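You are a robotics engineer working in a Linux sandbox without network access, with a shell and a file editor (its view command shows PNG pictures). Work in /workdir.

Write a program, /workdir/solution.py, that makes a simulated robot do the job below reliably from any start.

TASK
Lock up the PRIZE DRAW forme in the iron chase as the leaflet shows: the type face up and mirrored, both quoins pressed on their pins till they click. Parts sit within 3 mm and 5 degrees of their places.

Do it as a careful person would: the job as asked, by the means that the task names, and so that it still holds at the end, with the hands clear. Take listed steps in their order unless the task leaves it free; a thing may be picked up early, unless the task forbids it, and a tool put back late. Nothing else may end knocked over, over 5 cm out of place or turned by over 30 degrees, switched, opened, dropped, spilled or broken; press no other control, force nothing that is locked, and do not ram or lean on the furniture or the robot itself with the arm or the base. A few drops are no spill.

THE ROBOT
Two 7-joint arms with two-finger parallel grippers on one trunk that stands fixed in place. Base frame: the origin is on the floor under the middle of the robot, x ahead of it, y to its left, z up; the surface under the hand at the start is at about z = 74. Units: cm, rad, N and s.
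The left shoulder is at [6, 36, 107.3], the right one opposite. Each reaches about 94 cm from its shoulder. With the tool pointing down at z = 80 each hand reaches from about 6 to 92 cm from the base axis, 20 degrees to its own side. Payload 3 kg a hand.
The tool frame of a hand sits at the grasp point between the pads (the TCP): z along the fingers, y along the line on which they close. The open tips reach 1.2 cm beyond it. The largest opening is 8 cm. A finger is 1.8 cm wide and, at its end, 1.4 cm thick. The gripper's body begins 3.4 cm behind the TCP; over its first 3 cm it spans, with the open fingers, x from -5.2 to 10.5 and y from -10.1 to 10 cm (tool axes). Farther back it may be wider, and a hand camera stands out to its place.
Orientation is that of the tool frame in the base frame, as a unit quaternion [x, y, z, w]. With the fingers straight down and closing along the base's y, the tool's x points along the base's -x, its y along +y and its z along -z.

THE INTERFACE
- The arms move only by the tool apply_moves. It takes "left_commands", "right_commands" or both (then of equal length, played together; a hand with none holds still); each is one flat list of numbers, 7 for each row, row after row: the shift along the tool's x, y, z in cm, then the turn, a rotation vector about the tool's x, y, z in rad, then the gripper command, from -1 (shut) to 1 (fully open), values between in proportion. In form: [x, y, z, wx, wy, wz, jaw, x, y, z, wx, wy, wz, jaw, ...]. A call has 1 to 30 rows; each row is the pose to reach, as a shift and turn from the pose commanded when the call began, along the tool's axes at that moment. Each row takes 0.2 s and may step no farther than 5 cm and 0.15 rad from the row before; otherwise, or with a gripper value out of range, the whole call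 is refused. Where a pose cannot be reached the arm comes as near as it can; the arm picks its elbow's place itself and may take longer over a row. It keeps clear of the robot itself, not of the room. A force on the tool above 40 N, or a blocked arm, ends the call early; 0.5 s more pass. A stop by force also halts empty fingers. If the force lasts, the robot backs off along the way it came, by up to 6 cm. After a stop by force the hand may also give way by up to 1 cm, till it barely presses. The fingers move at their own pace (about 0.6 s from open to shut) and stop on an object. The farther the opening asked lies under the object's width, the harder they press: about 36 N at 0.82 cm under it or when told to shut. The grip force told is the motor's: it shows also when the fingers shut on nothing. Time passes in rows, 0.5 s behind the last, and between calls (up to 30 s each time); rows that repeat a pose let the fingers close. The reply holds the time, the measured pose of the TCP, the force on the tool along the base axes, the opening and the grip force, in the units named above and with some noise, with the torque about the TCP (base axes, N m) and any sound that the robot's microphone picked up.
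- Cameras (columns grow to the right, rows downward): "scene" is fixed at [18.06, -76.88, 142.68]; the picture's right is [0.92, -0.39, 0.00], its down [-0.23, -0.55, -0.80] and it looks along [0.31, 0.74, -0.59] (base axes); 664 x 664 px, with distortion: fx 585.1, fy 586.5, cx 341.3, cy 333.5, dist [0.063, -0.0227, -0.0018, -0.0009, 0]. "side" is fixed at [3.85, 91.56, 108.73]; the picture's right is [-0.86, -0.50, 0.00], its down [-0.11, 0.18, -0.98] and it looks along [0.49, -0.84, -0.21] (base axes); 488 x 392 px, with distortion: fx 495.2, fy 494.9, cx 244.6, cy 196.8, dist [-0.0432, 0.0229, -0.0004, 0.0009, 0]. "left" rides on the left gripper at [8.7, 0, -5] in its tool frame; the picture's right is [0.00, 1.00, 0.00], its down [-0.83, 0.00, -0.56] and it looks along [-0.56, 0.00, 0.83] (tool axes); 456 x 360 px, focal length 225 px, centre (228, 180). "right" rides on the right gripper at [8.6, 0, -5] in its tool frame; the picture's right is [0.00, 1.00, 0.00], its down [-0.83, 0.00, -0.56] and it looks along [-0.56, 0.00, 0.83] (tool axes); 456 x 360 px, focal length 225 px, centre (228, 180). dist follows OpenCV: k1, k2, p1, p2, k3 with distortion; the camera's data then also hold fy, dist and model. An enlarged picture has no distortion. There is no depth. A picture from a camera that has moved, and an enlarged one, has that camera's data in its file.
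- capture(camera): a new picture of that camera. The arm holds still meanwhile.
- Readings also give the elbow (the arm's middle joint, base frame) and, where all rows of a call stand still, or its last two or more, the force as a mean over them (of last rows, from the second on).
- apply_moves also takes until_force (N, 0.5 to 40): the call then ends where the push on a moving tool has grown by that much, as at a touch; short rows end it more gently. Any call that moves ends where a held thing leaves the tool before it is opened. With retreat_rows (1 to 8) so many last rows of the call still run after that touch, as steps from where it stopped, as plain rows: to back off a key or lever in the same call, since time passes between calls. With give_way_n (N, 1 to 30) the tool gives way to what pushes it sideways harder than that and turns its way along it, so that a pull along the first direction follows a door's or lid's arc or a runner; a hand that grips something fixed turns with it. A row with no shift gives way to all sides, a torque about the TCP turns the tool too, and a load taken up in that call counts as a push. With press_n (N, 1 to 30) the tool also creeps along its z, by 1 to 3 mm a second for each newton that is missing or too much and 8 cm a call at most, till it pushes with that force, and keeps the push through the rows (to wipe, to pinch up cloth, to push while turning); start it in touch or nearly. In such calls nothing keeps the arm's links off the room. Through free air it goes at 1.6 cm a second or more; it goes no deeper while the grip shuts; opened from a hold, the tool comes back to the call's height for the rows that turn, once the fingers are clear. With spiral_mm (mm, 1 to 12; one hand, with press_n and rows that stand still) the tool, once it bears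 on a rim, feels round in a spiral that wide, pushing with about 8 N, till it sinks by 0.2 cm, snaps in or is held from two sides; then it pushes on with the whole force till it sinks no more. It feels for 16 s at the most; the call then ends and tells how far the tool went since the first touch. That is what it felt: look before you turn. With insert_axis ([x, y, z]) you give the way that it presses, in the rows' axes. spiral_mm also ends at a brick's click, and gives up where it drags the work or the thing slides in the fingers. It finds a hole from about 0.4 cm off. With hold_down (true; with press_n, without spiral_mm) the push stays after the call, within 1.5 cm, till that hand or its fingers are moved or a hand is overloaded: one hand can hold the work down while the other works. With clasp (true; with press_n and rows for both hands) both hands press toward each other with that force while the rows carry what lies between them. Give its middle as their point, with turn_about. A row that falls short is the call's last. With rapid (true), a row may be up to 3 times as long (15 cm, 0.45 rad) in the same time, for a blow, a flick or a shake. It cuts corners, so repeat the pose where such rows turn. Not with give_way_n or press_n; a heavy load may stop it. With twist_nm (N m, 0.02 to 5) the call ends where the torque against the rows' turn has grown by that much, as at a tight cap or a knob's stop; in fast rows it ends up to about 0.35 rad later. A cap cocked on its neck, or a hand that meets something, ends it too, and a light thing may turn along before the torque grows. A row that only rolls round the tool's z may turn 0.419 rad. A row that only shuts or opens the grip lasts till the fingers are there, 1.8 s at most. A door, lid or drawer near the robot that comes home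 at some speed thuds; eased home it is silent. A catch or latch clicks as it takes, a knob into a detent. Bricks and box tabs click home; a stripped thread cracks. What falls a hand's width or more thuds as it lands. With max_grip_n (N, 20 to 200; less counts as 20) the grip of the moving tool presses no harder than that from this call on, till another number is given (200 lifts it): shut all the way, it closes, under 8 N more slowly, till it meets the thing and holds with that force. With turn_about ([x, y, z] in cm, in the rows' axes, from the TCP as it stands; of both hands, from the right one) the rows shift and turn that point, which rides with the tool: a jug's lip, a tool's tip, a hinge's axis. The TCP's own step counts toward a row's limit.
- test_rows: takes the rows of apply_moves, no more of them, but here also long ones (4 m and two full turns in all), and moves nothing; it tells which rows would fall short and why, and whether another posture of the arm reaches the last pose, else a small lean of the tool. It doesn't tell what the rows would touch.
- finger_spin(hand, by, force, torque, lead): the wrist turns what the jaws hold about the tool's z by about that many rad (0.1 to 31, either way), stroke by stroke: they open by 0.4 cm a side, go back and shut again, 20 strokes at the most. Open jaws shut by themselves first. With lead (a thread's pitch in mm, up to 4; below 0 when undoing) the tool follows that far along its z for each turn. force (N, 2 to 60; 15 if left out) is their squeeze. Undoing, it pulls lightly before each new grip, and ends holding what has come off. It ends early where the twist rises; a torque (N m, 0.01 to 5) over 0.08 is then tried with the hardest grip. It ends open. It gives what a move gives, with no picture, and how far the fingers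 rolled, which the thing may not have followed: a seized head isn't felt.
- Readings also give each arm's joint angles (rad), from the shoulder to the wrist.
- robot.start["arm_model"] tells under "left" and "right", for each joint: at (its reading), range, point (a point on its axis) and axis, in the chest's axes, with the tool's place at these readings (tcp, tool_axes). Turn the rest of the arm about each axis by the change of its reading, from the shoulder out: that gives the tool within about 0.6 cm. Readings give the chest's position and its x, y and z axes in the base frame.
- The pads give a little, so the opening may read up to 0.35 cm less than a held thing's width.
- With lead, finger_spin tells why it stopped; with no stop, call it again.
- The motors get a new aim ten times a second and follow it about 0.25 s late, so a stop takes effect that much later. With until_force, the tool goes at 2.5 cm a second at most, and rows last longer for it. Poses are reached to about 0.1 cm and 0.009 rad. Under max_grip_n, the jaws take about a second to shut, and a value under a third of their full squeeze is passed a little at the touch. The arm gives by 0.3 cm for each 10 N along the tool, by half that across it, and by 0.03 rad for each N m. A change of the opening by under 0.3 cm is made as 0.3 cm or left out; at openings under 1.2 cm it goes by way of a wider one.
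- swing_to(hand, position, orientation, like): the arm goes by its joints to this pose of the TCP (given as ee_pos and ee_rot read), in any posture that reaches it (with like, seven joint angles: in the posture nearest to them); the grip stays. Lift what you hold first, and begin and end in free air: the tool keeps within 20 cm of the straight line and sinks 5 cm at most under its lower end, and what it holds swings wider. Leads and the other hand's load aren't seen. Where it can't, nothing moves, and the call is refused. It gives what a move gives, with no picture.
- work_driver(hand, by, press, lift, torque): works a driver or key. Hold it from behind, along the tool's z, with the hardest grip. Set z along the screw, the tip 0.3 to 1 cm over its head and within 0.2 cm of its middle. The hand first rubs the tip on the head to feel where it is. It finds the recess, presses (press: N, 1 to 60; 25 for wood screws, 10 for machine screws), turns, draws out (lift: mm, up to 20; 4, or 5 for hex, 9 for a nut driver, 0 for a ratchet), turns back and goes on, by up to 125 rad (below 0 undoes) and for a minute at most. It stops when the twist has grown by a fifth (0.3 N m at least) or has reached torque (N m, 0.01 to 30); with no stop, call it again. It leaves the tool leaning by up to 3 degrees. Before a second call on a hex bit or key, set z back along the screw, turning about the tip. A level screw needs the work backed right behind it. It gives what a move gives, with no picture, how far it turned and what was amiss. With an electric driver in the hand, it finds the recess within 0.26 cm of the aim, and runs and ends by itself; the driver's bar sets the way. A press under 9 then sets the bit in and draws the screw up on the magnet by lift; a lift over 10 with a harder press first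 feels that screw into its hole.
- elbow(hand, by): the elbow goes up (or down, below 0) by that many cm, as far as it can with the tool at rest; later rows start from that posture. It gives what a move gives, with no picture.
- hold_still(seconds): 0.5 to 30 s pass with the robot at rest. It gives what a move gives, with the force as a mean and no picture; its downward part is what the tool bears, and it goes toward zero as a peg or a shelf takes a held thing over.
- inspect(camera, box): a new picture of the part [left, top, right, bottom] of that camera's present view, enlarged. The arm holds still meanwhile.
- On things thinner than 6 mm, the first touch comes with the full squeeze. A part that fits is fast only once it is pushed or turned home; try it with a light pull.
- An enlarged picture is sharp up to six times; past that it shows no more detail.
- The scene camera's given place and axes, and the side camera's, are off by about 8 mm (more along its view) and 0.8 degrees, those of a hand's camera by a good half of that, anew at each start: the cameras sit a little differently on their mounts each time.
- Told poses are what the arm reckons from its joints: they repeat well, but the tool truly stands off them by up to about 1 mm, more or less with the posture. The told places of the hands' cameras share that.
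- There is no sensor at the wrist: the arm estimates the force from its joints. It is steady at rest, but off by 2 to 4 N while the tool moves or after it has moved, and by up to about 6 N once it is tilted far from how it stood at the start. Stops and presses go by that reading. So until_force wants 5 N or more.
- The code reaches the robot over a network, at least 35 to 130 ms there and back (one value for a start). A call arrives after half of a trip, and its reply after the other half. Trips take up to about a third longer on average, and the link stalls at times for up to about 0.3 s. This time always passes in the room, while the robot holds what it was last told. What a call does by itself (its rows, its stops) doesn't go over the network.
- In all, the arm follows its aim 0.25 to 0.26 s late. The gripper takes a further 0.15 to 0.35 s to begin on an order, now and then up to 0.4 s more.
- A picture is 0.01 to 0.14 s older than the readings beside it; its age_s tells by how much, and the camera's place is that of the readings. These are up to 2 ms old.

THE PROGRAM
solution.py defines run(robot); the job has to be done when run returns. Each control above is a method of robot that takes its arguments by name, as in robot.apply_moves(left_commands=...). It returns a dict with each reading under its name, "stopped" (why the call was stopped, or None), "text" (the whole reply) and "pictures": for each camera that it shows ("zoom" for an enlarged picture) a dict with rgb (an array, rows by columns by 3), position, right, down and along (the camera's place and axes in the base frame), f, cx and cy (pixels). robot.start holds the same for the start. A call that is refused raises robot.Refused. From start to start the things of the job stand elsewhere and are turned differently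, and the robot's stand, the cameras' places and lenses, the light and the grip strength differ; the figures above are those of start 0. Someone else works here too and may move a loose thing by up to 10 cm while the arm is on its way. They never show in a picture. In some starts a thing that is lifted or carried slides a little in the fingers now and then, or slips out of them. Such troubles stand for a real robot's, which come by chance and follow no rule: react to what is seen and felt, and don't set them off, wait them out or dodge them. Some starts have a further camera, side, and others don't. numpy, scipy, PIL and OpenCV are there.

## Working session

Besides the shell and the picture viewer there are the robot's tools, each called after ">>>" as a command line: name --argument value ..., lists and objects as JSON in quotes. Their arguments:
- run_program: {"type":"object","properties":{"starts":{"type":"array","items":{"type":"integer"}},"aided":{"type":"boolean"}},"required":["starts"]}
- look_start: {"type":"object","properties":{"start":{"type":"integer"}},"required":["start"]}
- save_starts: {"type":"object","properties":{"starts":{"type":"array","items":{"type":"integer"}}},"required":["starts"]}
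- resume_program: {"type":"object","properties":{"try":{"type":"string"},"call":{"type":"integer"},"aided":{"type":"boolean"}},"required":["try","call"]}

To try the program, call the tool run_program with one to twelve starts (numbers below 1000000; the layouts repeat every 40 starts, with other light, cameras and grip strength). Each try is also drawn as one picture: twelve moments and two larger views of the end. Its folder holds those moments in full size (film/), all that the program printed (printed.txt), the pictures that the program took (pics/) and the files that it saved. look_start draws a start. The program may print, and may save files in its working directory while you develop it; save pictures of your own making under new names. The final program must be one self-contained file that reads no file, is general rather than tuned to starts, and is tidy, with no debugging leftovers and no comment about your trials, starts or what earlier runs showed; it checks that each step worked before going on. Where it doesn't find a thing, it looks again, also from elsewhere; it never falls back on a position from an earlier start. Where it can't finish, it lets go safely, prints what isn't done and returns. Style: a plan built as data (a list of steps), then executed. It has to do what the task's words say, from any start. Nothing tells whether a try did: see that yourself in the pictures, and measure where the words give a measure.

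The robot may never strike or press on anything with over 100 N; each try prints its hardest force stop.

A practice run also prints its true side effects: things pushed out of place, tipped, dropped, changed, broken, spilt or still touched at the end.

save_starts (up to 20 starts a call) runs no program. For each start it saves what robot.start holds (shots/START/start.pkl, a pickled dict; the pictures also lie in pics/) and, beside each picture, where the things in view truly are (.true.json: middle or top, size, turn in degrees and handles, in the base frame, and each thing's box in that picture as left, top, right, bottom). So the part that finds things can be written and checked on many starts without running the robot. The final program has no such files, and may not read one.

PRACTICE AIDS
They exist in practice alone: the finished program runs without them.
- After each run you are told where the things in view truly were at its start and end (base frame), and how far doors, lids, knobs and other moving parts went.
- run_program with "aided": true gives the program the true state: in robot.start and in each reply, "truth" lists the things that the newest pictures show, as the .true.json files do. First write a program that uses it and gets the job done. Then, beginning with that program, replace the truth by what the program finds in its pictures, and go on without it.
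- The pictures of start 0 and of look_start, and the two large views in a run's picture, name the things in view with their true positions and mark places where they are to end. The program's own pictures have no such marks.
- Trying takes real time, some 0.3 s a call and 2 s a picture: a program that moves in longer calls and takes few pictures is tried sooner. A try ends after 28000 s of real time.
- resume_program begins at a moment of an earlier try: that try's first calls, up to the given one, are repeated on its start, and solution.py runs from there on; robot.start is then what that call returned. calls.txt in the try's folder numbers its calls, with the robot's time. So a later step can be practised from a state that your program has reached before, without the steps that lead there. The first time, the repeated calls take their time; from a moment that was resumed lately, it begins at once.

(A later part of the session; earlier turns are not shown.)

```bash
cd /workdir && ls && wc -l src/*.py && cat dbg.py x3.py build.py ed.py
```

```text
base.py
bench.pkl
build.py
cal.pkl
cal0.npy
collect1.py
dbg.py
dv.py
e.py
ed.py
fake.py
fitchase.py
glyphs.py
hs.py
lg.py
lib.py
log.txt
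mont.py
o.png
oor.py
p.out
pics
rl.py
runs
shots
show.py
sm.py
smoke.py
solution.py
src
src_v3
src_v4
st.py
start0
t1.py
t2.py
t_ba.py
t_bench.py
t_cal.py
t_det.py
t_det2.py
t_flip.py
t_mark.py
t_pin.py
t_plan.py
t_q.py
t_rec.py
t_size.py
t_sw.py
t_z.py
v
x1.py
x2.py
x3.py
   350 src/p1_model.py
   303 src/p2_vision.py
   248 src/p3_bench.py
   172 src/p4_hand.py
   158 src/p5_look.py
   386 src/p6_plan.py
   363 src/p7_work.py
  1980 total

import pickle,time,traceback
np.set_printoptions(suppress=True,linewidth=170,precision=2)
REC=[];TAG=['']
_view=Hand.view;_vinit=View.__init__
def vinit(self,picture,tool,opening,mount,tint):
    _vinit(self,picture,tool,opening,mount,tint);self.n=len(REC)
    REC.append(dict(pic=picture,tool=tool,opening=opening,tag=TAG[0]))
def view(self,*a,**k):
    v=_view(self,*a,**k);REC[-1].update(hand=self.name,time=self.reply['time']);return v
View.__init__=vinit;Hand.view=view
def state(S):
    B=S.bench
    return dict(chase=B.chase,stone=B.stone,leaflet=B.leaflet,loose=[(p.kind,p.pose,p.score) for p in B.loose],forme=[(p.kind,p.pose,p.score) for p in B.forme])
def dump(S,**k):
    pickle.dump(dict(rec=REC,log=LOG,snap=SNAP,cal={h.name:(h.mount,h.tint) for h in S.hands},state=state(S),**k),open('R.pkl','wb'))
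LOG=[]
_read=Hand.read
def read(self,reply):
    _read(self,reply);n=self.name
    LOG.append(dict(hand=n,pose=self.pose,q=np.array(reply[n+'_joint angles']),elbow=np.array(reply[n+'_elbow']),time=reply['time'],f=np.array(reply[n+'_ft_force']),w=self.opening,g=reply[n+'_gripper_force'],stopped=reply['stopped'],text=reply['text'],tag=TAG[0]))
Hand.read=read
_move=Hand.move
def move(self,*a,**k):
    try: return _move(self,*a,**k)
    finally: LOG[-1].update(aim=self.aim,goal=a[-1],kw=k)
Hand.move=move
SNAP={}
def snap(S): SNAP[TAG[0]]=dict(state(S),time=max(h.reply['time'] for h in S.hands),hand=S.hand.name,aims={h.name:(h.aim,h.jaws) for h in S.hands})
import builtins,sys
_LOGF=open('log.txt','w')
def _fmt(a):
    if isinstance(a,(float,np.floating)): return '%.3g'%a if abs(a)<10 else '%.1f'%a
    if isinstance(a,(list,tuple)): return '['+' '.join(map(_fmt,a))+']'
    if isinstance(a,np.ndarray): return '['+' '.join('%g'%(round(float(x),2)+0) for x in a.ravel())+']'
    return str(a)
def print(*a): builtins.print(*map(_fmt,a),file=_LOGF,flush=True)
def begin(S,st):
    i=str(PLAN.index(st))
    if TAG[0]!=i: TAG[0]=i;snap(S);print(i,st.kind,'t',S.hand.reply['time'],'pic',len(REC))
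_run=run;_S=[]
def HOOK(S): _S.append(S);TAG[0]='stock'
def run(robot):
    try: _run(robot)
    except Exception as e: print(traceback.format_exc()[-900:]);builtins.print(repr(e))
    builtins.print('done',len(_S[0].done))
    dump(_S[0])
import glob,sys
src=''.join(open(f).read() for f in sorted(glob.glob('src/p*.py')))
open('lib.py','w').write(src)
if sys.argv[1:]==['final']:
    open('solution.py','w').write(''.join(l for l in src.splitlines(True) if '# DEBUG' not in l))
elif sys.argv[1:]:
    open('solution.py','w').write(src+''.join(open(f).read() for f in sys.argv[1:]))
def sub(f,*prs):
    import glob
    f=glob.glob(f'src/{f}*')[0] if len(f)==2 else f
    s=open(f).read()
    for a,b in prs:
        assert s.count(a)==1,(f,a,s.count(a))
        s=s.replace(a,b)
    open(f,'w').write(s)
```

```bash
cd /workdir && cat src/p1_model.py src/p2_vision.py
```

```text
"""Lock up the PRIZE DRAW forme in the chase.

The leaflet's steps are the list PLAN. Every thing is a box model that is fitted to the hand cameras' pictures.
Poses are 4 x 4 matrices, lengths are in cm and angles in rad.
"""
import contextlib
import functools
import itertools
import math
import operator
from collections import Counter, defaultdict
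from dataclasses import dataclass

import cv2
import numpy as np
from scipy.optimize import least_squares
from scipy.spatial.transform import Rotation

X, Y, Z = np.eye(3)
PI = math.pi
FIRST = operator.itemgetter(0)


# ---------------------------------------------------------------- geometry

def shift(offset):
    pose = np.eye(4)
    pose[:3, 3] = offset
    return pose


def turn(vector):
    pose = np.eye(4)
    pose[:3, :3] = cv2.Rodrigues(np.array(vector, float))[0]
    return pose


def inverse(pose):
    return np.linalg.inv(pose)


def carry(pose, points):
    return np.asarray(points) @ pose[:3, :3].T + pose[:3, 3]


def where(pose):
    return pose[:3, 3].copy()


def moved_to(pose, place):
    return shift(np.asarray(place) - where(pose)) @ pose


def turned(pose, vector, about=None):
    """The pose turned by a rotation vector of the base frame, about a point or about itself."""
    about = where(pose) if about is None else about
    return shift(about) @ turn(vector) @ shift(-about) @ pose


def turn_between(start, end):
    return Rotation.from_matrix(end[:3, :3] @ start[:3, :3].T).as_rotvec()


def between(start, end, share):
    return shift(share * (where(end) - where(start))) @ turned(start, share * turn_between(start, end))


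def length(vector):
    return float(np.linalg.norm(vector))


def unit(vectors):
    return vectors / (np.linalg.norm(vectors, axis=-1, keepdims=True) + 1e-12)


def largest(vectors):
    return np.maximum(np.maximum(vectors[..., 0], vectors[..., 1]), vectors[..., 2])


def heading(vector):
    return math.atan2(vector[1], vector[0])


def bearing(angle):
    return np.array([math.cos(angle), math.sin(angle), 0.0])


def wrap(angle):
    return (angle + PI) % (2 * PI) - PI


def ramp(value, zero, one):
    return np.clip((value - zero) / (one - zero), 0, 1)


def upper_axis(pose):
    """The direction, in the base frame, of the box's face that looks upward most."""
    axis = int(np.argmax(abs(pose[2, :3])))
    return pose[:3, axis] * np.sign(pose[2, axis])


def slope(pose):
    return math.acos(min(1.0, upper_axis(pose)[2]))


def levelled(pose):
    return turned(pose, unit(np.cross(upper_axis(pose), Z)) * slope(pose))


CORNERS = np.array(list(itertools.product((-1, 1), repeat=3)), float)


@dataclass(eq=False)
class Box:
    pose: np.ndarray
    half: np.ndarray

    def distance(self, points):
        """How far the points lie outside the box; below zero inside."""
        out = abs((points - self.pose[:3, 3]) @ self.pose[:3, :3]) - self.half
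        return np.sqrt(np.maximum(out, 0) ** 2 @ (X + Y + Z)) + np.minimum(largest(out), 0)

    def span(self, points, rays):
        """Where the lines points + t * rays enter and leave the box, as values of t."""
        start = (points - self.pose[:3, 3]) @ self.pose[:3, :3]
        way = rays @ self.pose[:3, :3] + 1e-9
        low, high = (-self.half - start) / way, (self.half - start) / way
        return largest(np.minimum(low, high)), -largest(-np.maximum(low, high))

    def hides(self, points, eye):
        enter, leave = self.span(points, eye - points)
        return (enter < leave) & (leave > 0) & (enter < 1)

    def top(self, points):
        """The height of the box over or under each point."""
        enter, leave = self.span(points, Z)
        return np.where(enter < leave, points[..., 2] + leave, -np.inf)

    def grown(self, by):
        return Box(self.pose, self.half + by)


def block(frame, low, high):
    """The box between two opposite corners, given in a frame."""
    low, high = np.array(low, float), np.array(high, float)
    return Box(frame @ shift((low + high) / 2), abs(high - low) / 2)


def skin(half, step):
    """Points all over a box's surface."""
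    grid = np.stack(np.meshgrid(*[np.linspace(-h, h, math.ceil(2 * h / step) + 1) for h in half]), -1).reshape(-1, 3)
    return grid[(abs(grid) > half - 1e-6).any(1)]


# ---------------------------------------------------------------- what the things look like

class Shape:
    """A box with marks on its top, as points on its edges and faces that can be looked for in a picture."""

    MASK_CELL = 0.02

    def __init__(self, size, stuff, marks=(), ink=None, relief=0.0, twins=()):
        self.half = np.array(size, float) / 2
        self.radius = length(self.half)
        self.stuff, self.ink, self.relief = stuff, ink, relief
        self.twins = [np.eye(4)] + [turn(PI * axis) for axis in twins]
        self.is_bar = max(size) > 8
        self.skin = skin(self.half, max(0.45, self.radius / 20))
        self.mask = np.zeros((400, 400), np.uint8)
        self.edges, self.spots = np.zeros((0, 15)), np.zeros((0, 8))
        self.add_box(-self.half, self.half - relief * Z)
        self.add_marks([np.reshape(loop, (-1, 2)) / 100 for loop in marks])
        self.add_faces()

    def marked(self, points, mask=None):
        cell = np.clip(np.rint(points[..., :2] / self.MASK_CELL).astype(int) + 200, 0, 399)
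        return (self.mask if mask is None else mask)[cell[..., 1], cell[..., 0]] > 0

    def add_edge(self, start, end, first, second, lighter=0, group=None, stress=1.0):
        """Rows of: point, direction, the normals of the two faces that meet there, 'lighter', weight, group.

        'lighter' is 1 or -1 where the picture gets lighter or darker along the second normal, else 0.
        """
        size = length(end - start)
        count = int(np.clip(round(size / 0.55), 1, 16))
        weight = min(size, 2.5 * (size / 2.5) ** 0.3)
        rows = [np.r_[start + (end - start) * (k + 0.5) / count, unit(end - start), first, second, lighter,
                      stress * weight / count, group or len(self.edges)] for k in range(count)]
        self.edges = np.vstack([self.edges, rows])

    def add_box(self, low, high):
        middle, half = (low + high) / 2, (high - low) / 2
        for (along, one, two), a, b in itertools.product(((X, Y, Z), (Y, Z, X), (Z, X, Y)), (-1, 1), (-1, 1)):
            centre = middle + (a * one + b * two) * half
            self.add_edge(centre - along * half, centre + along * half, a * one, b * two)

    def add_marks(self, loops):
        if loops:
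            cv2.fillPoly(self.mask, [np.rint(loop / self.MASK_CELL + 200).astype(np.int32) for loop in loops], 1)
        for loop in loops:
            loop = np.c_[loop, np.full(len(loop), self.half[2])]
            sides, group = list(zip(loop, np.roll(loop, -1, 0))), len(self.edges)
            stress = max(1.0, 5 / sum(length(end - start) for start, end in sides))
            for start, end in sides:
                out = unit(np.cross(end - start, Z))
                out = -out if self.marked((start + end) / 2 + 0.05 * out) else out
                self.add_edge(start, end, Z, out, 1, group, stress)

    def add_faces(self):
        """Rows of: point, normal, is inked, area."""
        margin = np.ones((9, 9), np.uint8)
        inside, around = cv2.erode(self.mask, margin), cv2.dilate(self.mask, margin)
        for axis, side in itertools.product(range(3), (-1, 1)):
            is_face = axis == 2 and side == 1 and self.ink is not None
            counts = np.clip(np.rint(2 * self.half / (0.42 if is_face else 0.9)), 2, 12).astype(int)
            counts[axis] = 1
            lines = [((np.arange(n) + 0.5) / n * 2 - 1) * (h - 0.1) for n, h in zip(counts, self.half)]
            points = np.stack(np.meshgrid(*lines), -1).reshape(-1, 3)
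            points[:, axis] = side * self.half[axis]
            area = 4 * self.half.prod() / self.half[axis] / len(points)
            if is_face:
                points = points[self.marked(points, inside) == self.marked(points, around)]
            rows = [np.r_[point, side * np.eye(3)[axis], is_face and self.marked(point), area] for point in points]
            self.spots = np.vstack([self.spots, rows])

    @functools.cache
    def attitudes(self, ups):
        """All ways to lie with one of these directions of the shape upward."""
        ups = {max(tuple(np.rint(twin[:3, :3] @ up)) for twin in self.twins) for up in ups}
        leans = [turn(Rotation.align_vectors([Z], [unit(np.array(up))])[0].as_rotvec()) for up in sorted(ups)]
        angles = np.linspace(0, 2 * PI, 4 * math.ceil(3 * self.radius), endpoint=False)
        return np.array([turn(angle * Z) @ lean for lean in leans for angle in angles])

    def edge_weights(self, eye):
        """How much each edge point counts from an eye (or several) in the shape's frame."""
        points, is_mark = self.edges[:, :3], self.edges[:, 12] > 0
        rays = unit(eye[..., None, :] - points)
        first, second = (rays * self.edges[:, 6:9]).sum(-1), (rays * self.edges[:, 9:12]).sum(-1)
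        seen = ramp(np.maximum(first, second), 0.15, 0.8) ** 1.5
        if self.relief:
            rise = (self.half[2] - points[:, 2]) / np.maximum(rays[..., 2], 0.01)
            seen = seen * ~self.marked(points + rays * rise[..., None])
        return np.where(is_mark, ramp(first, 0.15, 0.55), seen) * self.edges[:, 13]

    def spot_weights(self, eye):
        facing = (unit(eye[..., None, :] - self.spots[:, :3]) * self.spots[:, 3:6]).sum(-1)
        return np.where(facing > 0.15, facing, 0) * self.spots[:, 7]


class ChaseShape(Shape):
    """The chase: a floor, four walls, two pins. Its origin is the middle of the floor's top; y points to the head."""

    def __init__(self):
        super().__init__(2 * OUTER + WALL_HEIGHT * Z, 'iron', ink='dark')
        self.edges, self.spots = self.edges[:0], self.spots[:0]
        for (along, out), side in itertools.product(((X, Y), (Y, X)), (-1, 1)):
            out = side * out
            for half, height, normal, lighter in ((OUTER, WALL_HEIGHT, out, 0), (INNER, WALL_HEIGHT, -out, -1),
                                                  (INNER, WALL_HEIGHT, -out, 0), (INNER, 0, -out, 1)):
                centre = out * half + height * Z
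                self.add_edge(centre - along * half, centre, Z, normal, lighter)
                self.add_edge(centre, centre + along * half, Z, normal, lighter)
            wall = [np.r_[(out + k * along) * INNER + WALL_HEIGHT / 2 * Z, -out, 1, 1] for k in np.arange(-0.9, 1, 0.2)]
            self.spots = np.vstack([self.spots, wall])

    def solids(self, pose):
        walls = [block(pose, side * out * INNER - along * OUTER, (side * out + along) * OUTER + WALL_HEIGHT * Z)
                 for (along, out), side in itertools.product(((X, Y), (Y, X)), (-1, 1))]
        return walls + [block(pose, -OUTER - FLOOR_THICKNESS * Z, OUTER)]

    def pins(self, pose):
        return [block(pose @ shift(pin), (-0.3, -0.3, 0), (0.3, 0.3, PIN_HEIGHT)) for pin in (FOOT_PIN, SIDE_PIN)]

    def edge_weights(self, eye):
        """The upper edges of the dark inner faces count most."""
        facing = (unit(eye[..., None, :] - self.edges[:, :3]) * self.edges[:, 9:12]).sum(-1)
        lighter = self.edges[:, 12]
        rim = np.where(facing < 0, 0.3, 0.15 * ((self.edges[:, :3] * self.edges[:, 9:12]).sum(1) > 0))
        return np.where(lighter == 0, rim, (facing > 0.1) * np.where(lighter < 0, 1, 0.4)) * self.edges[:, 13]


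class Pattern(Shape):
    """Borders between two stuffs, each as (start, end, normal, way out of the first stuff), and their mirror image."""

    def __init__(self, size, stuff, beside, borders, mirror, margin, lighter=0):
        super().__init__(size, stuff, ink=beside)
        self.edges, self.spots = self.edges[:0], self.spots[:0]
        for start, end, normal, out in np.vstack([borders, np.array(borders) * (1 - 2 * mirror)]):
            ends = np.linspace(start, end, int(np.clip(1.5 * length(end - start) / margin, 2, 10)))
            for one, other in zip(ends, ends[1:]):
                self.add_edge(one, other, normal, out, lighter)
                rows = [np.r_[(one + other) / 2 + side * margin * out, normal, side > 0, 1] for side in (-1, 1)]
                self.spots = np.vstack([self.spots, rows if beside else rows[:1]])

    def edge_weights(self, eye):
        return self.edges[:, 13] * np.ones_like(eye[..., :1])


INNER = np.array([12.03, 8.4, 0])
OUTER = INNER + [1.33, 1.33, 0]
WALL_HEIGHT, FLOOR_THICKNESS, STONE_THICKNESS = 1.5, 0.4, 1.2
FOOT_PIN, SIDE_PIN, PIN_HEIGHT = (0, -7.45, 0), (11.08, 0.95, 0), 0.8
BODY, TYPE_HEIGHT, SPACE_HEIGHT, RELIEF = 5.08, 2.32, 1.57, 0.33
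QUOIN_WIDTH, QUOIN_HEIGHT = 1.8, 2.07

# Block width, then the outlines of the mirrored face as x, y, x, y, ... in tenths of a millimetre.
LETTERS = {
    'P': (3.1, [136, 235, -35, 235, -80, 222, -110, 197, -130, 155, -138, 90, -122, 2, -90, -35, -40, -50, 27, -50,
                27, -235, 136, -235], [26, 149, -8, 147, -25, 125, -25, 62, -10, 40, 26, 37]),
    'R': (3.3, [145, 235, -50, 235, -101, 222, -132, 190, -146, 125, -139, 56, -120, 26, -93, 12, -121, -5, -136, -42,
                -136, -235, -19, -235, -19, -40, -5, -22, 26, -22, 26, -235, 145, -235],
          [25, 148, -15, 147, -29, 125, -28, 85, -12, 63, 25, 62]),
    'I': (1.8, [70, 235, -70, 235, -70, -235, 70, -235]),
    'Z': (2.9, [-124, 235, -124, 149, 7, -151, -119, -151, -119, -235, 125, -235, 125, -149, -6, 151, 110, 151,
                110, 235]),
    'E': (2.7, [-105, 235, -105, 148, 5, 148, 5, 51, -101, 51, -101, -33, 5, -33, 5, -146, -113, -146, -113, -235,
                115, -235, 115, 235]),
    'D': (3.5, [156, 235, -30, 235, -85, 227, -122, 206, -146, 172, -156, 122, -156, -122, -146, -172, -122, -206,
                -85, -227, -30, -235, 156, -235], [29, 155, -12, 154, -32, 130, -32, -130, -12, -154, 29, -155]),
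    'A': (3.7, [-105, 235, -165, -235, -49, -235, -38, -160, 36, -160, 47, -235, 165, -235, 105, 235],
          [0, 160, 27, -82, -29, -82]),
    'W': (5.0, [-230, 235, -167, -235, -31, -235, 0, -15, 29, -235, 167, -235, 230, 235, 119, 235, 86, -55, 52, 235,
                -53, 235, -86, -55, -119, 235]),
}
STAR = [(79 if k % 2 else 184) * bearing(PI / 2 + k * PI / 5)[:2] for k in range(10)]
HOLE = [39 * bearing(k * PI / 5)[:2] for k in range(10)]
GROOVES = np.array([[(x, side * y) for x, y in ((-1, 56), (1, 56), (1, 64), (-1, 64))] for side in (-1, 1)])

SHAPES = {name: Shape((width, BODY, TYPE_HEIGHT), 'maple', loops, 'black', RELIEF, [Z] if name == 'I' else [])
          for name, (width, *loops) in LETTERS.items()}
SHAPES.update({
    'star': Shape((4.0, BODY, TYPE_HEIGHT), 'maple', [STAR], 'red', RELIEF),
    'quad': Shape((2.29, BODY, SPACE_HEIGHT), 'metal', twins=(X, Y, Z)),
    'long bar': Shape((23.88, 1.69, SPACE_HEIGHT), 'brown', twins=(X, Y, Z)),
    'short bar': Shape((2.11, 11.42, SPACE_HEIGHT), 'red', twins=(X, Y, Z)),
    'reglet': Shape((17.8, 1.27, SPACE_HEIGHT), 'maple', twins=(X, Y, Z)),
< truncated lines 337-389 >
...rValue=64) / np.float32(255)


def camera_pose(picture):
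    axes = np.array([picture['right'], picture['down'], picture['along']], float).T
    return shift(picture['position']) @ turn(Rotation.from_matrix(axes).as_rotvec())


class View:
    """A picture of a hand camera. 'told' is the camera's told pose, 'mount' the correction to it."""

    BINS = 8

    def __init__(self, picture, tool, opening, mount, tint):
        self.told = camera_pose(picture)
        self.focal = picture['f']
        self.centre = np.array([picture['cx'], picture['cy']]) - 0.5
        self.tool = tool
        self.fingers = [box.grown(0.08) for box in finger_solids(tool, opening)]
        self.image = cv2.GaussianBlur(picture['rgb'].astype(np.float32), (0, 0), 0.6)
        self.size = np.array(self.image.shape[1::-1])
        self.adjust(mount, tint)

    def adjust(self, mount, tint):
        self.pose = self.told @ mount
        self.eye = where(self.pose)
        lit = tones(self.image[::6, ::6])
        self.grey = np.median(lit[lit[..., 0] > np.percentile(lit[..., 0], 65) - 0.45], 0)
        if tint is not None:
            self.grey[1:] = tint
        self.cache = {}

    def project(self, points):
        local = (points - self.eye) @ self.pose[:3, :3]
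        return local[..., :2] / np.maximum(local[..., 2:], 0.5) * self.focal + self.centre

    def pixel_size(self, point):
        return np.maximum((point - self.eye) @ self.pose[:3, 2], 3.0) / self.focal

    def shows(self, points, screens=()):
        pixels = self.project(points)
        seen = ((pixels > 2) & (pixels < self.size - 3)).all(-1)
        for box in itertools.chain(self.fingers, screens):
            seen &= ~box.hides(points, self.eye)
        return seen

    def sample(self, pixels):
        return cv2.remap(self.image, np.float32(pixels), None, cv2.INTER_LINEAR, borderMode=cv2.BORDER_REPLICATE)

    def suits(self, name, rgb):
        washed_out = 0.8 * ramp(rgb[..., 0], 205, 230) * (name == 'maple')
        return np.maximum(STUFFS[name](*np.moveaxis(tones(rgb) - self.grey, -1, 0)), washed_out)

    def stuff(self, name):
        if name not in self.cache:
            self.cache[name] = np.uint8(255 * self.suits(name, self.image))
        return self.cache[name]

    def merit(self, point):
        """How good a look the view gives at the surroundings of a point."""
        seen = self.shows(point + 2.5 * np.array([0 * X, X, -X, Y, -Y]))
        return seen[0] * seen.mean() ** 3 / self.pixel_size(point)

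    def hints_at(self, stuff, point):
        """Is there some of the stuff near the point, and some edge?"""
        line = np.arange(-2.0, 2.1, 0.2)
        pixels = self.project(point + line[:, None, None] * X + line[None, :, None] * Y)
        edges = max(read_map(edges, pixels).mean() for edges in self.edge_maps(2))
        return read_map(self.stuff(stuff), pixels).mean() > 0.03 and edges > 0.03

    def edge_maps(self, spread):
        """For each direction, how near each pixel is to an edge that runs across it."""
        if 'edges' not in self.cache:
            smooth = cv2.GaussianBlur(tones(self.image), (0, 0), 0.7)
            down, right = np.gradient(smooth, axis=(0, 1))
            cosine, sine = (right ** 2 - down ** 2).sum(2), 2 * (right * down).sum(2)
            size = np.hypot(cosine, sine) ** 0.5
            size = ramp(size, 0.012, 0.05) * (size > 0.8 * cv2.dilate(size, np.ones((3, 3))))
            angle = np.arctan2(sine, cosine)
            self.cache['edges'] = [np.uint8(255 * size * ramp(np.cos(angle - 2 * PI * k / self.BINS), 0.45, 0.85))
                                   for k in range(self.BINS)]
        if spread not in self.cache:
            disc = cv2.getStructuringElement(cv2.MORPH_ELLIPSE, (2 * spread + 1,) * 2)
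            self.cache[spread] = [cv2.GaussianBlur(cv2.dilate(edges, disc), (0, 0), 0.6 * spread)
                                  for edges in self.cache['edges']]
        return self.cache[spread]


def shared_out(weights):
    return weights / (weights.sum(-1, keepdims=True) + 1e-9)


def search(shape, view, centre, turns, reach, cell=0.3, count=3):
    """Slide the shape, in each of the turns, over a level square about the centre. Gives the best (score, pose)."""
    steps, extent = math.ceil(reach / cell), math.ceil((shape.radius + 3) / cell)
    line = np.arange(-steps - extent, steps + extent + 1) * cell
    pixels = view.project(centre + line[:, None, None] * X + line[None, :, None] * Y)
    maps = view.edge_maps(max(1, round(0.5 * cell / view.pixel_size(centre))))
    maps = maps + [view.stuff(shape.stuff), view.stuff(shape.ink or shape.stuff)]
    maps = np.stack([read_map(each, pixels) for each in maps])
    windows = np.lib.stride_tricks.sliding_window_view(maps, (2 * steps + 1,) * 2, axis=(1, 2))

    axes = np.array(turns)[:, :3, :3]
    eye = view.eye - centre
    points = np.vstack([shape.edges[:, :3], shape.spots[:, :3]]) @ axes.transpose(0, 2, 1)
    on_edges = points[:, :len(shape.edges)] + centre
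    run = view.project(on_edges + 0.1 * shape.edges[:, 3:6] @ axes.transpose(0, 2, 1)) - view.project(on_edges)
    bins = np.rint(np.arctan2(run[..., 0], -run[..., 1]) / PI * View.BINS).astype(int) % View.BINS
    layers = np.hstack([bins, np.tile(View.BINS + shape.spots[:, 6].astype(int), (len(turns), 1))])
    weights = np.hstack([0.6 * shared_out(shape.edge_weights(eye @ axes)),
                         0.4 * shared_out(shape.spot_weights(eye @ axes))]).astype(np.float32)
    level = eye + (points - eye) * (eye[2] / np.maximum(eye[2] - points[..., 2:], 1))
    cells = np.clip(np.rint(level[..., :2] / cell).astype(int) + extent, 0, 2 * extent)
    found = []
    for pose, layer, at, weight in zip(turns, layers, cells, weights):
        used = np.flatnonzero(weight)
        scores = weight[used] @ windows[layer[used], at[used, 0], at[used, 1]].reshape(len(used), -1)
        found.append((float(scores.max()), pose, divmod(int(scores.argmax()), 2 * steps + 1)))
    found.sort(key=lambda item: -item[0])
    return [(score, moved_to(pose, centre + cell * ((row - steps) * X + (column - steps) * Y)))
            for score, pose, (row, column) in found[:count]]


class Outline:
    """The edge points of a shape that one view shows. The shape stands at 'offset' from the poses that are given."""

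    def __init__(self, shape, pose, view, screens=(), offset=np.eye(4)):
        pose = pose @ offset
        weights = shape.edge_weights(carry(inverse(pose), view.eye))
        used = np.flatnonzero(weights > 0)
        used = used[view.shows(carry(pose, shape.edges[used, :3]), screens)]
        self.shape, self.view, self.screens, self.offset = shape, view, screens, offset
        self.edges, self.weights = shape.edges[used], weights[used]
        self.share = self.weights.sum() / weights.sum()
        pixels = view.pixel_size(carry(pose, self.edges[:, :3]))
        self.pixel, self.noise = pixels.sum() / max(1, len(used)), np.hypot(0.4 * pixels, 0.015)

    def match(self, pose, slack):
        """For each point: its place, the way across its edge, how far off the edge is seen, and how clearly."""
        pose = pose @ self.offset
        view, axes = self.view, pose[:3, :3].T
        slack = max(slack, 0.7 * self.pixel)
        points, along = carry(pose, self.edges[:, :3]), self.edges[:, 3:6] @ axes
        lighter = self.edges[:, 12:13]
        is_mark = lighter != 0
        across = unit(np.cross(along, points - view.eye))
        across *= np.sign((across * ((self.edges[:, 9:12] + self.edges[:, 6:9] * ~is_mark) @ axes)).sum(1))[:, None]
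        step = 0.6 * self.pixel
        count = math.ceil(2.2 * slack / step) + 4
        offsets = np.arange(-count, count + 1) * step
        pixels = view.project(points)
        out, run = [(view.project(points + 0.01 * way) - pixels)[:, None] * 100 for way in (across, along)]
        lines = pixels[:, None] + out * offsets[:, None]
        profile = sum(view.sample(lines + run * side) for side in (-0.12, -0.04, 0.04, 0.12)) / 4
        change = profile[:, 5:-1] - profile[:, 1:-5]
        size, inner, outer = np.sqrt(change.mean(2) ** 2 + 4 * change.var(2)), profile[:, :-6], profile[:, 6:]
        if self.shape.relief:  # ink may glare, so it is told from the wood by its hue alone
            likeness = ramp(tones(outer)[..., 2] - tones(inner)[..., 2], -0.03, 0.08)
        else:
            likeness, size = 1, np.where(is_mark, np.maximum(lighter * (change @ [0.8, 0.6, -0.4]), 0), size)
        contrast = size / (profile[:, 3:-3].mean(2) + 10)
        clear = ramp(contrast, 0.02, 0.09) * (0.7 + 0.3 * ramp(contrast, 0.09, 0.35))
        clear *= np.where(is_mark, 0.3 + 0.7 * likeness, 0.4 + 0.6 * view.suits(self.shape.stuff, inner))
        peaks = (size[:, 1:-1] >= size[:, :-2]) & (size[:, 1:-1] > size[:, 2:])
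        offsets = offsets[4:-4]
        clear = clear[:, 1:-1] * peaks
        best = (clear * np.exp(-0.5 * (offsets / slack) ** 2)).argmax(1)
        rows = np.arange(len(best))
        before, at, after = (size[rows, best + k] for k in range(3))
        finer = np.clip(0.5 * (before - after) / np.minimum(before - 2 * at + after, -1e-6), -0.5, 0.5)
        return points, across, offsets[best] + finer * step, clear[rows, best]

    def score(self, pose, tolerance):
        """From 0 to 1: how much of the shape's edges and colours the picture bears out."""
        _, _, off, clear = self.match(pose, 0.05)
        borne = self.weights * clear * np.exp(-0.5 * (off / max(tolerance, 0.9 * self.pixel)) ** 2)
        borne, asked = (np.bincount(self.edges[:, 14].astype(int), each) for each in (borne, self.weights))
        edges = np.exp(shared_out(asked) @ np.log(0.05 + 0.95 * borne / (asked + 1e-9)))
        shape, view, pose = self.shape, self.view, pose @ self.offset
        points, inked = carry(pose, shape.spots[:, :3]), shape.spots[:, 6] > 0
        weights = shape.spot_weights(carry(inverse(pose), view.eye)) * view.shows(points, self.screens)
        weights *= 0.4 + 0.6 * ramp(shape.spots[:, 3:6] @ pose[2, :3], 0, 1)  # sides take on the bench's colour
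        colours = view.sample(view.project(points)[None])[0]
        suits = np.where(inked, view.suits(shape.ink or shape.stuff, colours), view.suits(shape.stuff, colours))
        return float(edges * (0.15 + 0.85 * shared_out(weights) @ suits))


FREE = (1.0, 1.0, 0.5, 0.3, 0.3, 0.3)
LEVEL = (1.0, 1.0, 0.03, 1e-4, 1e-4, 0.3)
FLAT = (1.0, 1.0, 1e-4, 1e-4, 1e-4, 0.3)
FINE = (0.3, 0.2, 0.12, 0.06)
COARSE = (0.7, 0.5, *FINE)


def fit(shape, pose, views, freedom=FREE, screens=(), slacks=FINE, frame=np.eye(4), riders=()):
    """Draw the pose to the pictures' edges; gives (score, pose).

    'freedom' is how far it may shift and turn on the frame's axes. Riders are parts that move with the shape.
    """
    members = [(shape, np.eye(4))] + [(part.shape, inverse(pose) @ part.pose) for part in riders]
    first, outlines = pose, []
    axes = np.kron(np.eye(2), frame[:3, :3])
    stiffness = axes @ np.diag(np.power(freedom, -2.0)) @ axes.T
    for number, slack in enumerate(slacks):
        if number in (0, len(slacks) - 1):
            outlines = [Outline(member, pose, view, screens, offset) for view in views for member, offset in members]
            outlines = [outline for outline in outlines if len(outline.edges) > 5]
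            if not outlines:
                return 0.0, pose
        points, across, off, clear = map(np.concatenate, zip(*[each.match(pose, slack) for each in outlines]))
        noise = np.concatenate([each.noise for each in outlines])
        trust = clear * np.concatenate([each.weights for each in outlines]) / (noise ** 2 + (0.3 * slack) ** 2)
        slopes = np.hstack([across, np.cross(points - where(pose), across)])
        strayed = np.r_[where(pose) - where(first), turn_between(first, pose)]
        step = np.zeros(6)
        for scale in (1.5, 0.7, 0.35, 0.25):
            weighted = slopes.T * (trust / (1 + (off - slopes @ step) ** 2 / ((scale * slack) ** 2 + noise ** 2)) ** 2)
            step = np.linalg.solve(weighted @ slopes + stiffness, weighted @ off - stiffness @ strayed)
        pose = shift(step[:3]) @ turned(pose, step[3:])
    shares = np.array([outline.share for outline in outlines])
    worth = shared_out(shares / [outline.pixel + 0.03 for outline in outlines])
    scores = [outline.score(pose, 0.06 if len(views) == 1 else 0.11) for outline in outlines]
    return float(worth @ scores * ramp(shares.max(), 0.05, 0.35)), pose


def find(shape, views, centre, turns, reach, freedom=LEVEL):
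    """The best (score, pose) of a large thing that stands within reach of the centre."""
    return max((fit(shape, pose, views, freedom, slacks=COARSE)
                for view in views for _, pose in search(shape, view, centre, turns, reach, 0.45)), key=FIRST)


def find_mount(pad_views, chase_views, chase):
    """How a camera sits: its place comes from the hand's own pads, its turn from the chase seen from all sides.

    Gives the correction to its told pose, the chase's pose and whether the views agree.
    """
    guesses = []
    for view, start in itertools.product(pad_views, itertools.product((-0.5, 0, 0.5), (-0.5, 0, 0.5), (-1, 0, 1))):
        view.fingers = []
        score, pose = fit(PADS, shift(view.pose[:3, :3] @ start) @ view.tool, [view], (1, 1, 1, 0.005, 0.005, 0.005))
        guesses.append((score, inverse(view.told) @ view.tool @ inverse(pose) @ view.pose))
    mount, sightings = max(guesses, key=FIRST)[1], []
    for view in pad_views + chase_views:
        view.adjust(mount, None)
        shape, pose, slacks = (PADS, view.tool, FINE[2:]) if view in pad_views else (CHASE, chase, (1, 1, *COARSE))
        score, pose = fit(shape, pose, [view], (1, 1, 1, 0.02, 0.02, 0.02), slacks=slacks)
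        if score > LIKELY:
            outline = Outline(shape, pose, view)
            points, across, off, clear = outline.match(pose, 0.05)
            normals = unit(np.cross(outline.edges[:, 3:6] @ pose[:3, :3].T, points + across * off[:, None] - view.eye))
            weights = np.sqrt(clear * shared_out(outline.weights)) * (400 if shape is PADS else 200)
            sightings.append((view, outline.edges[:, :3], normals @ view.pose[:3, :3] * weights[:, None]))

    def unpack(values):
        return shift(values[:3]) @ turn(values[3:6]), shift(values[6:9]) @ turned(chase, values[9] * Z)

    def misfit(values):
        mount, pose = unpack(values)
        parts = [(carry(inverse(view.told @ mount) @ (view.tool if view in pad_views else pose), points)
                  * normals).sum(1) for view, points, normals in sightings]
        return np.concatenate(parts + [values[:6] / [0.35, 0.35, 0.7, 0.008, 0.008, 0.008]])

    result = least_squares(misfit, np.r_[where(mount), np.zeros(7)], loss='soft_l1', x_scale='jac')
    agree = np.median(abs(result.fun)) < 0.8 and sum(view in chase_views for view, _, _ in sightings) > 1
    return *unpack(result.x), agree
```

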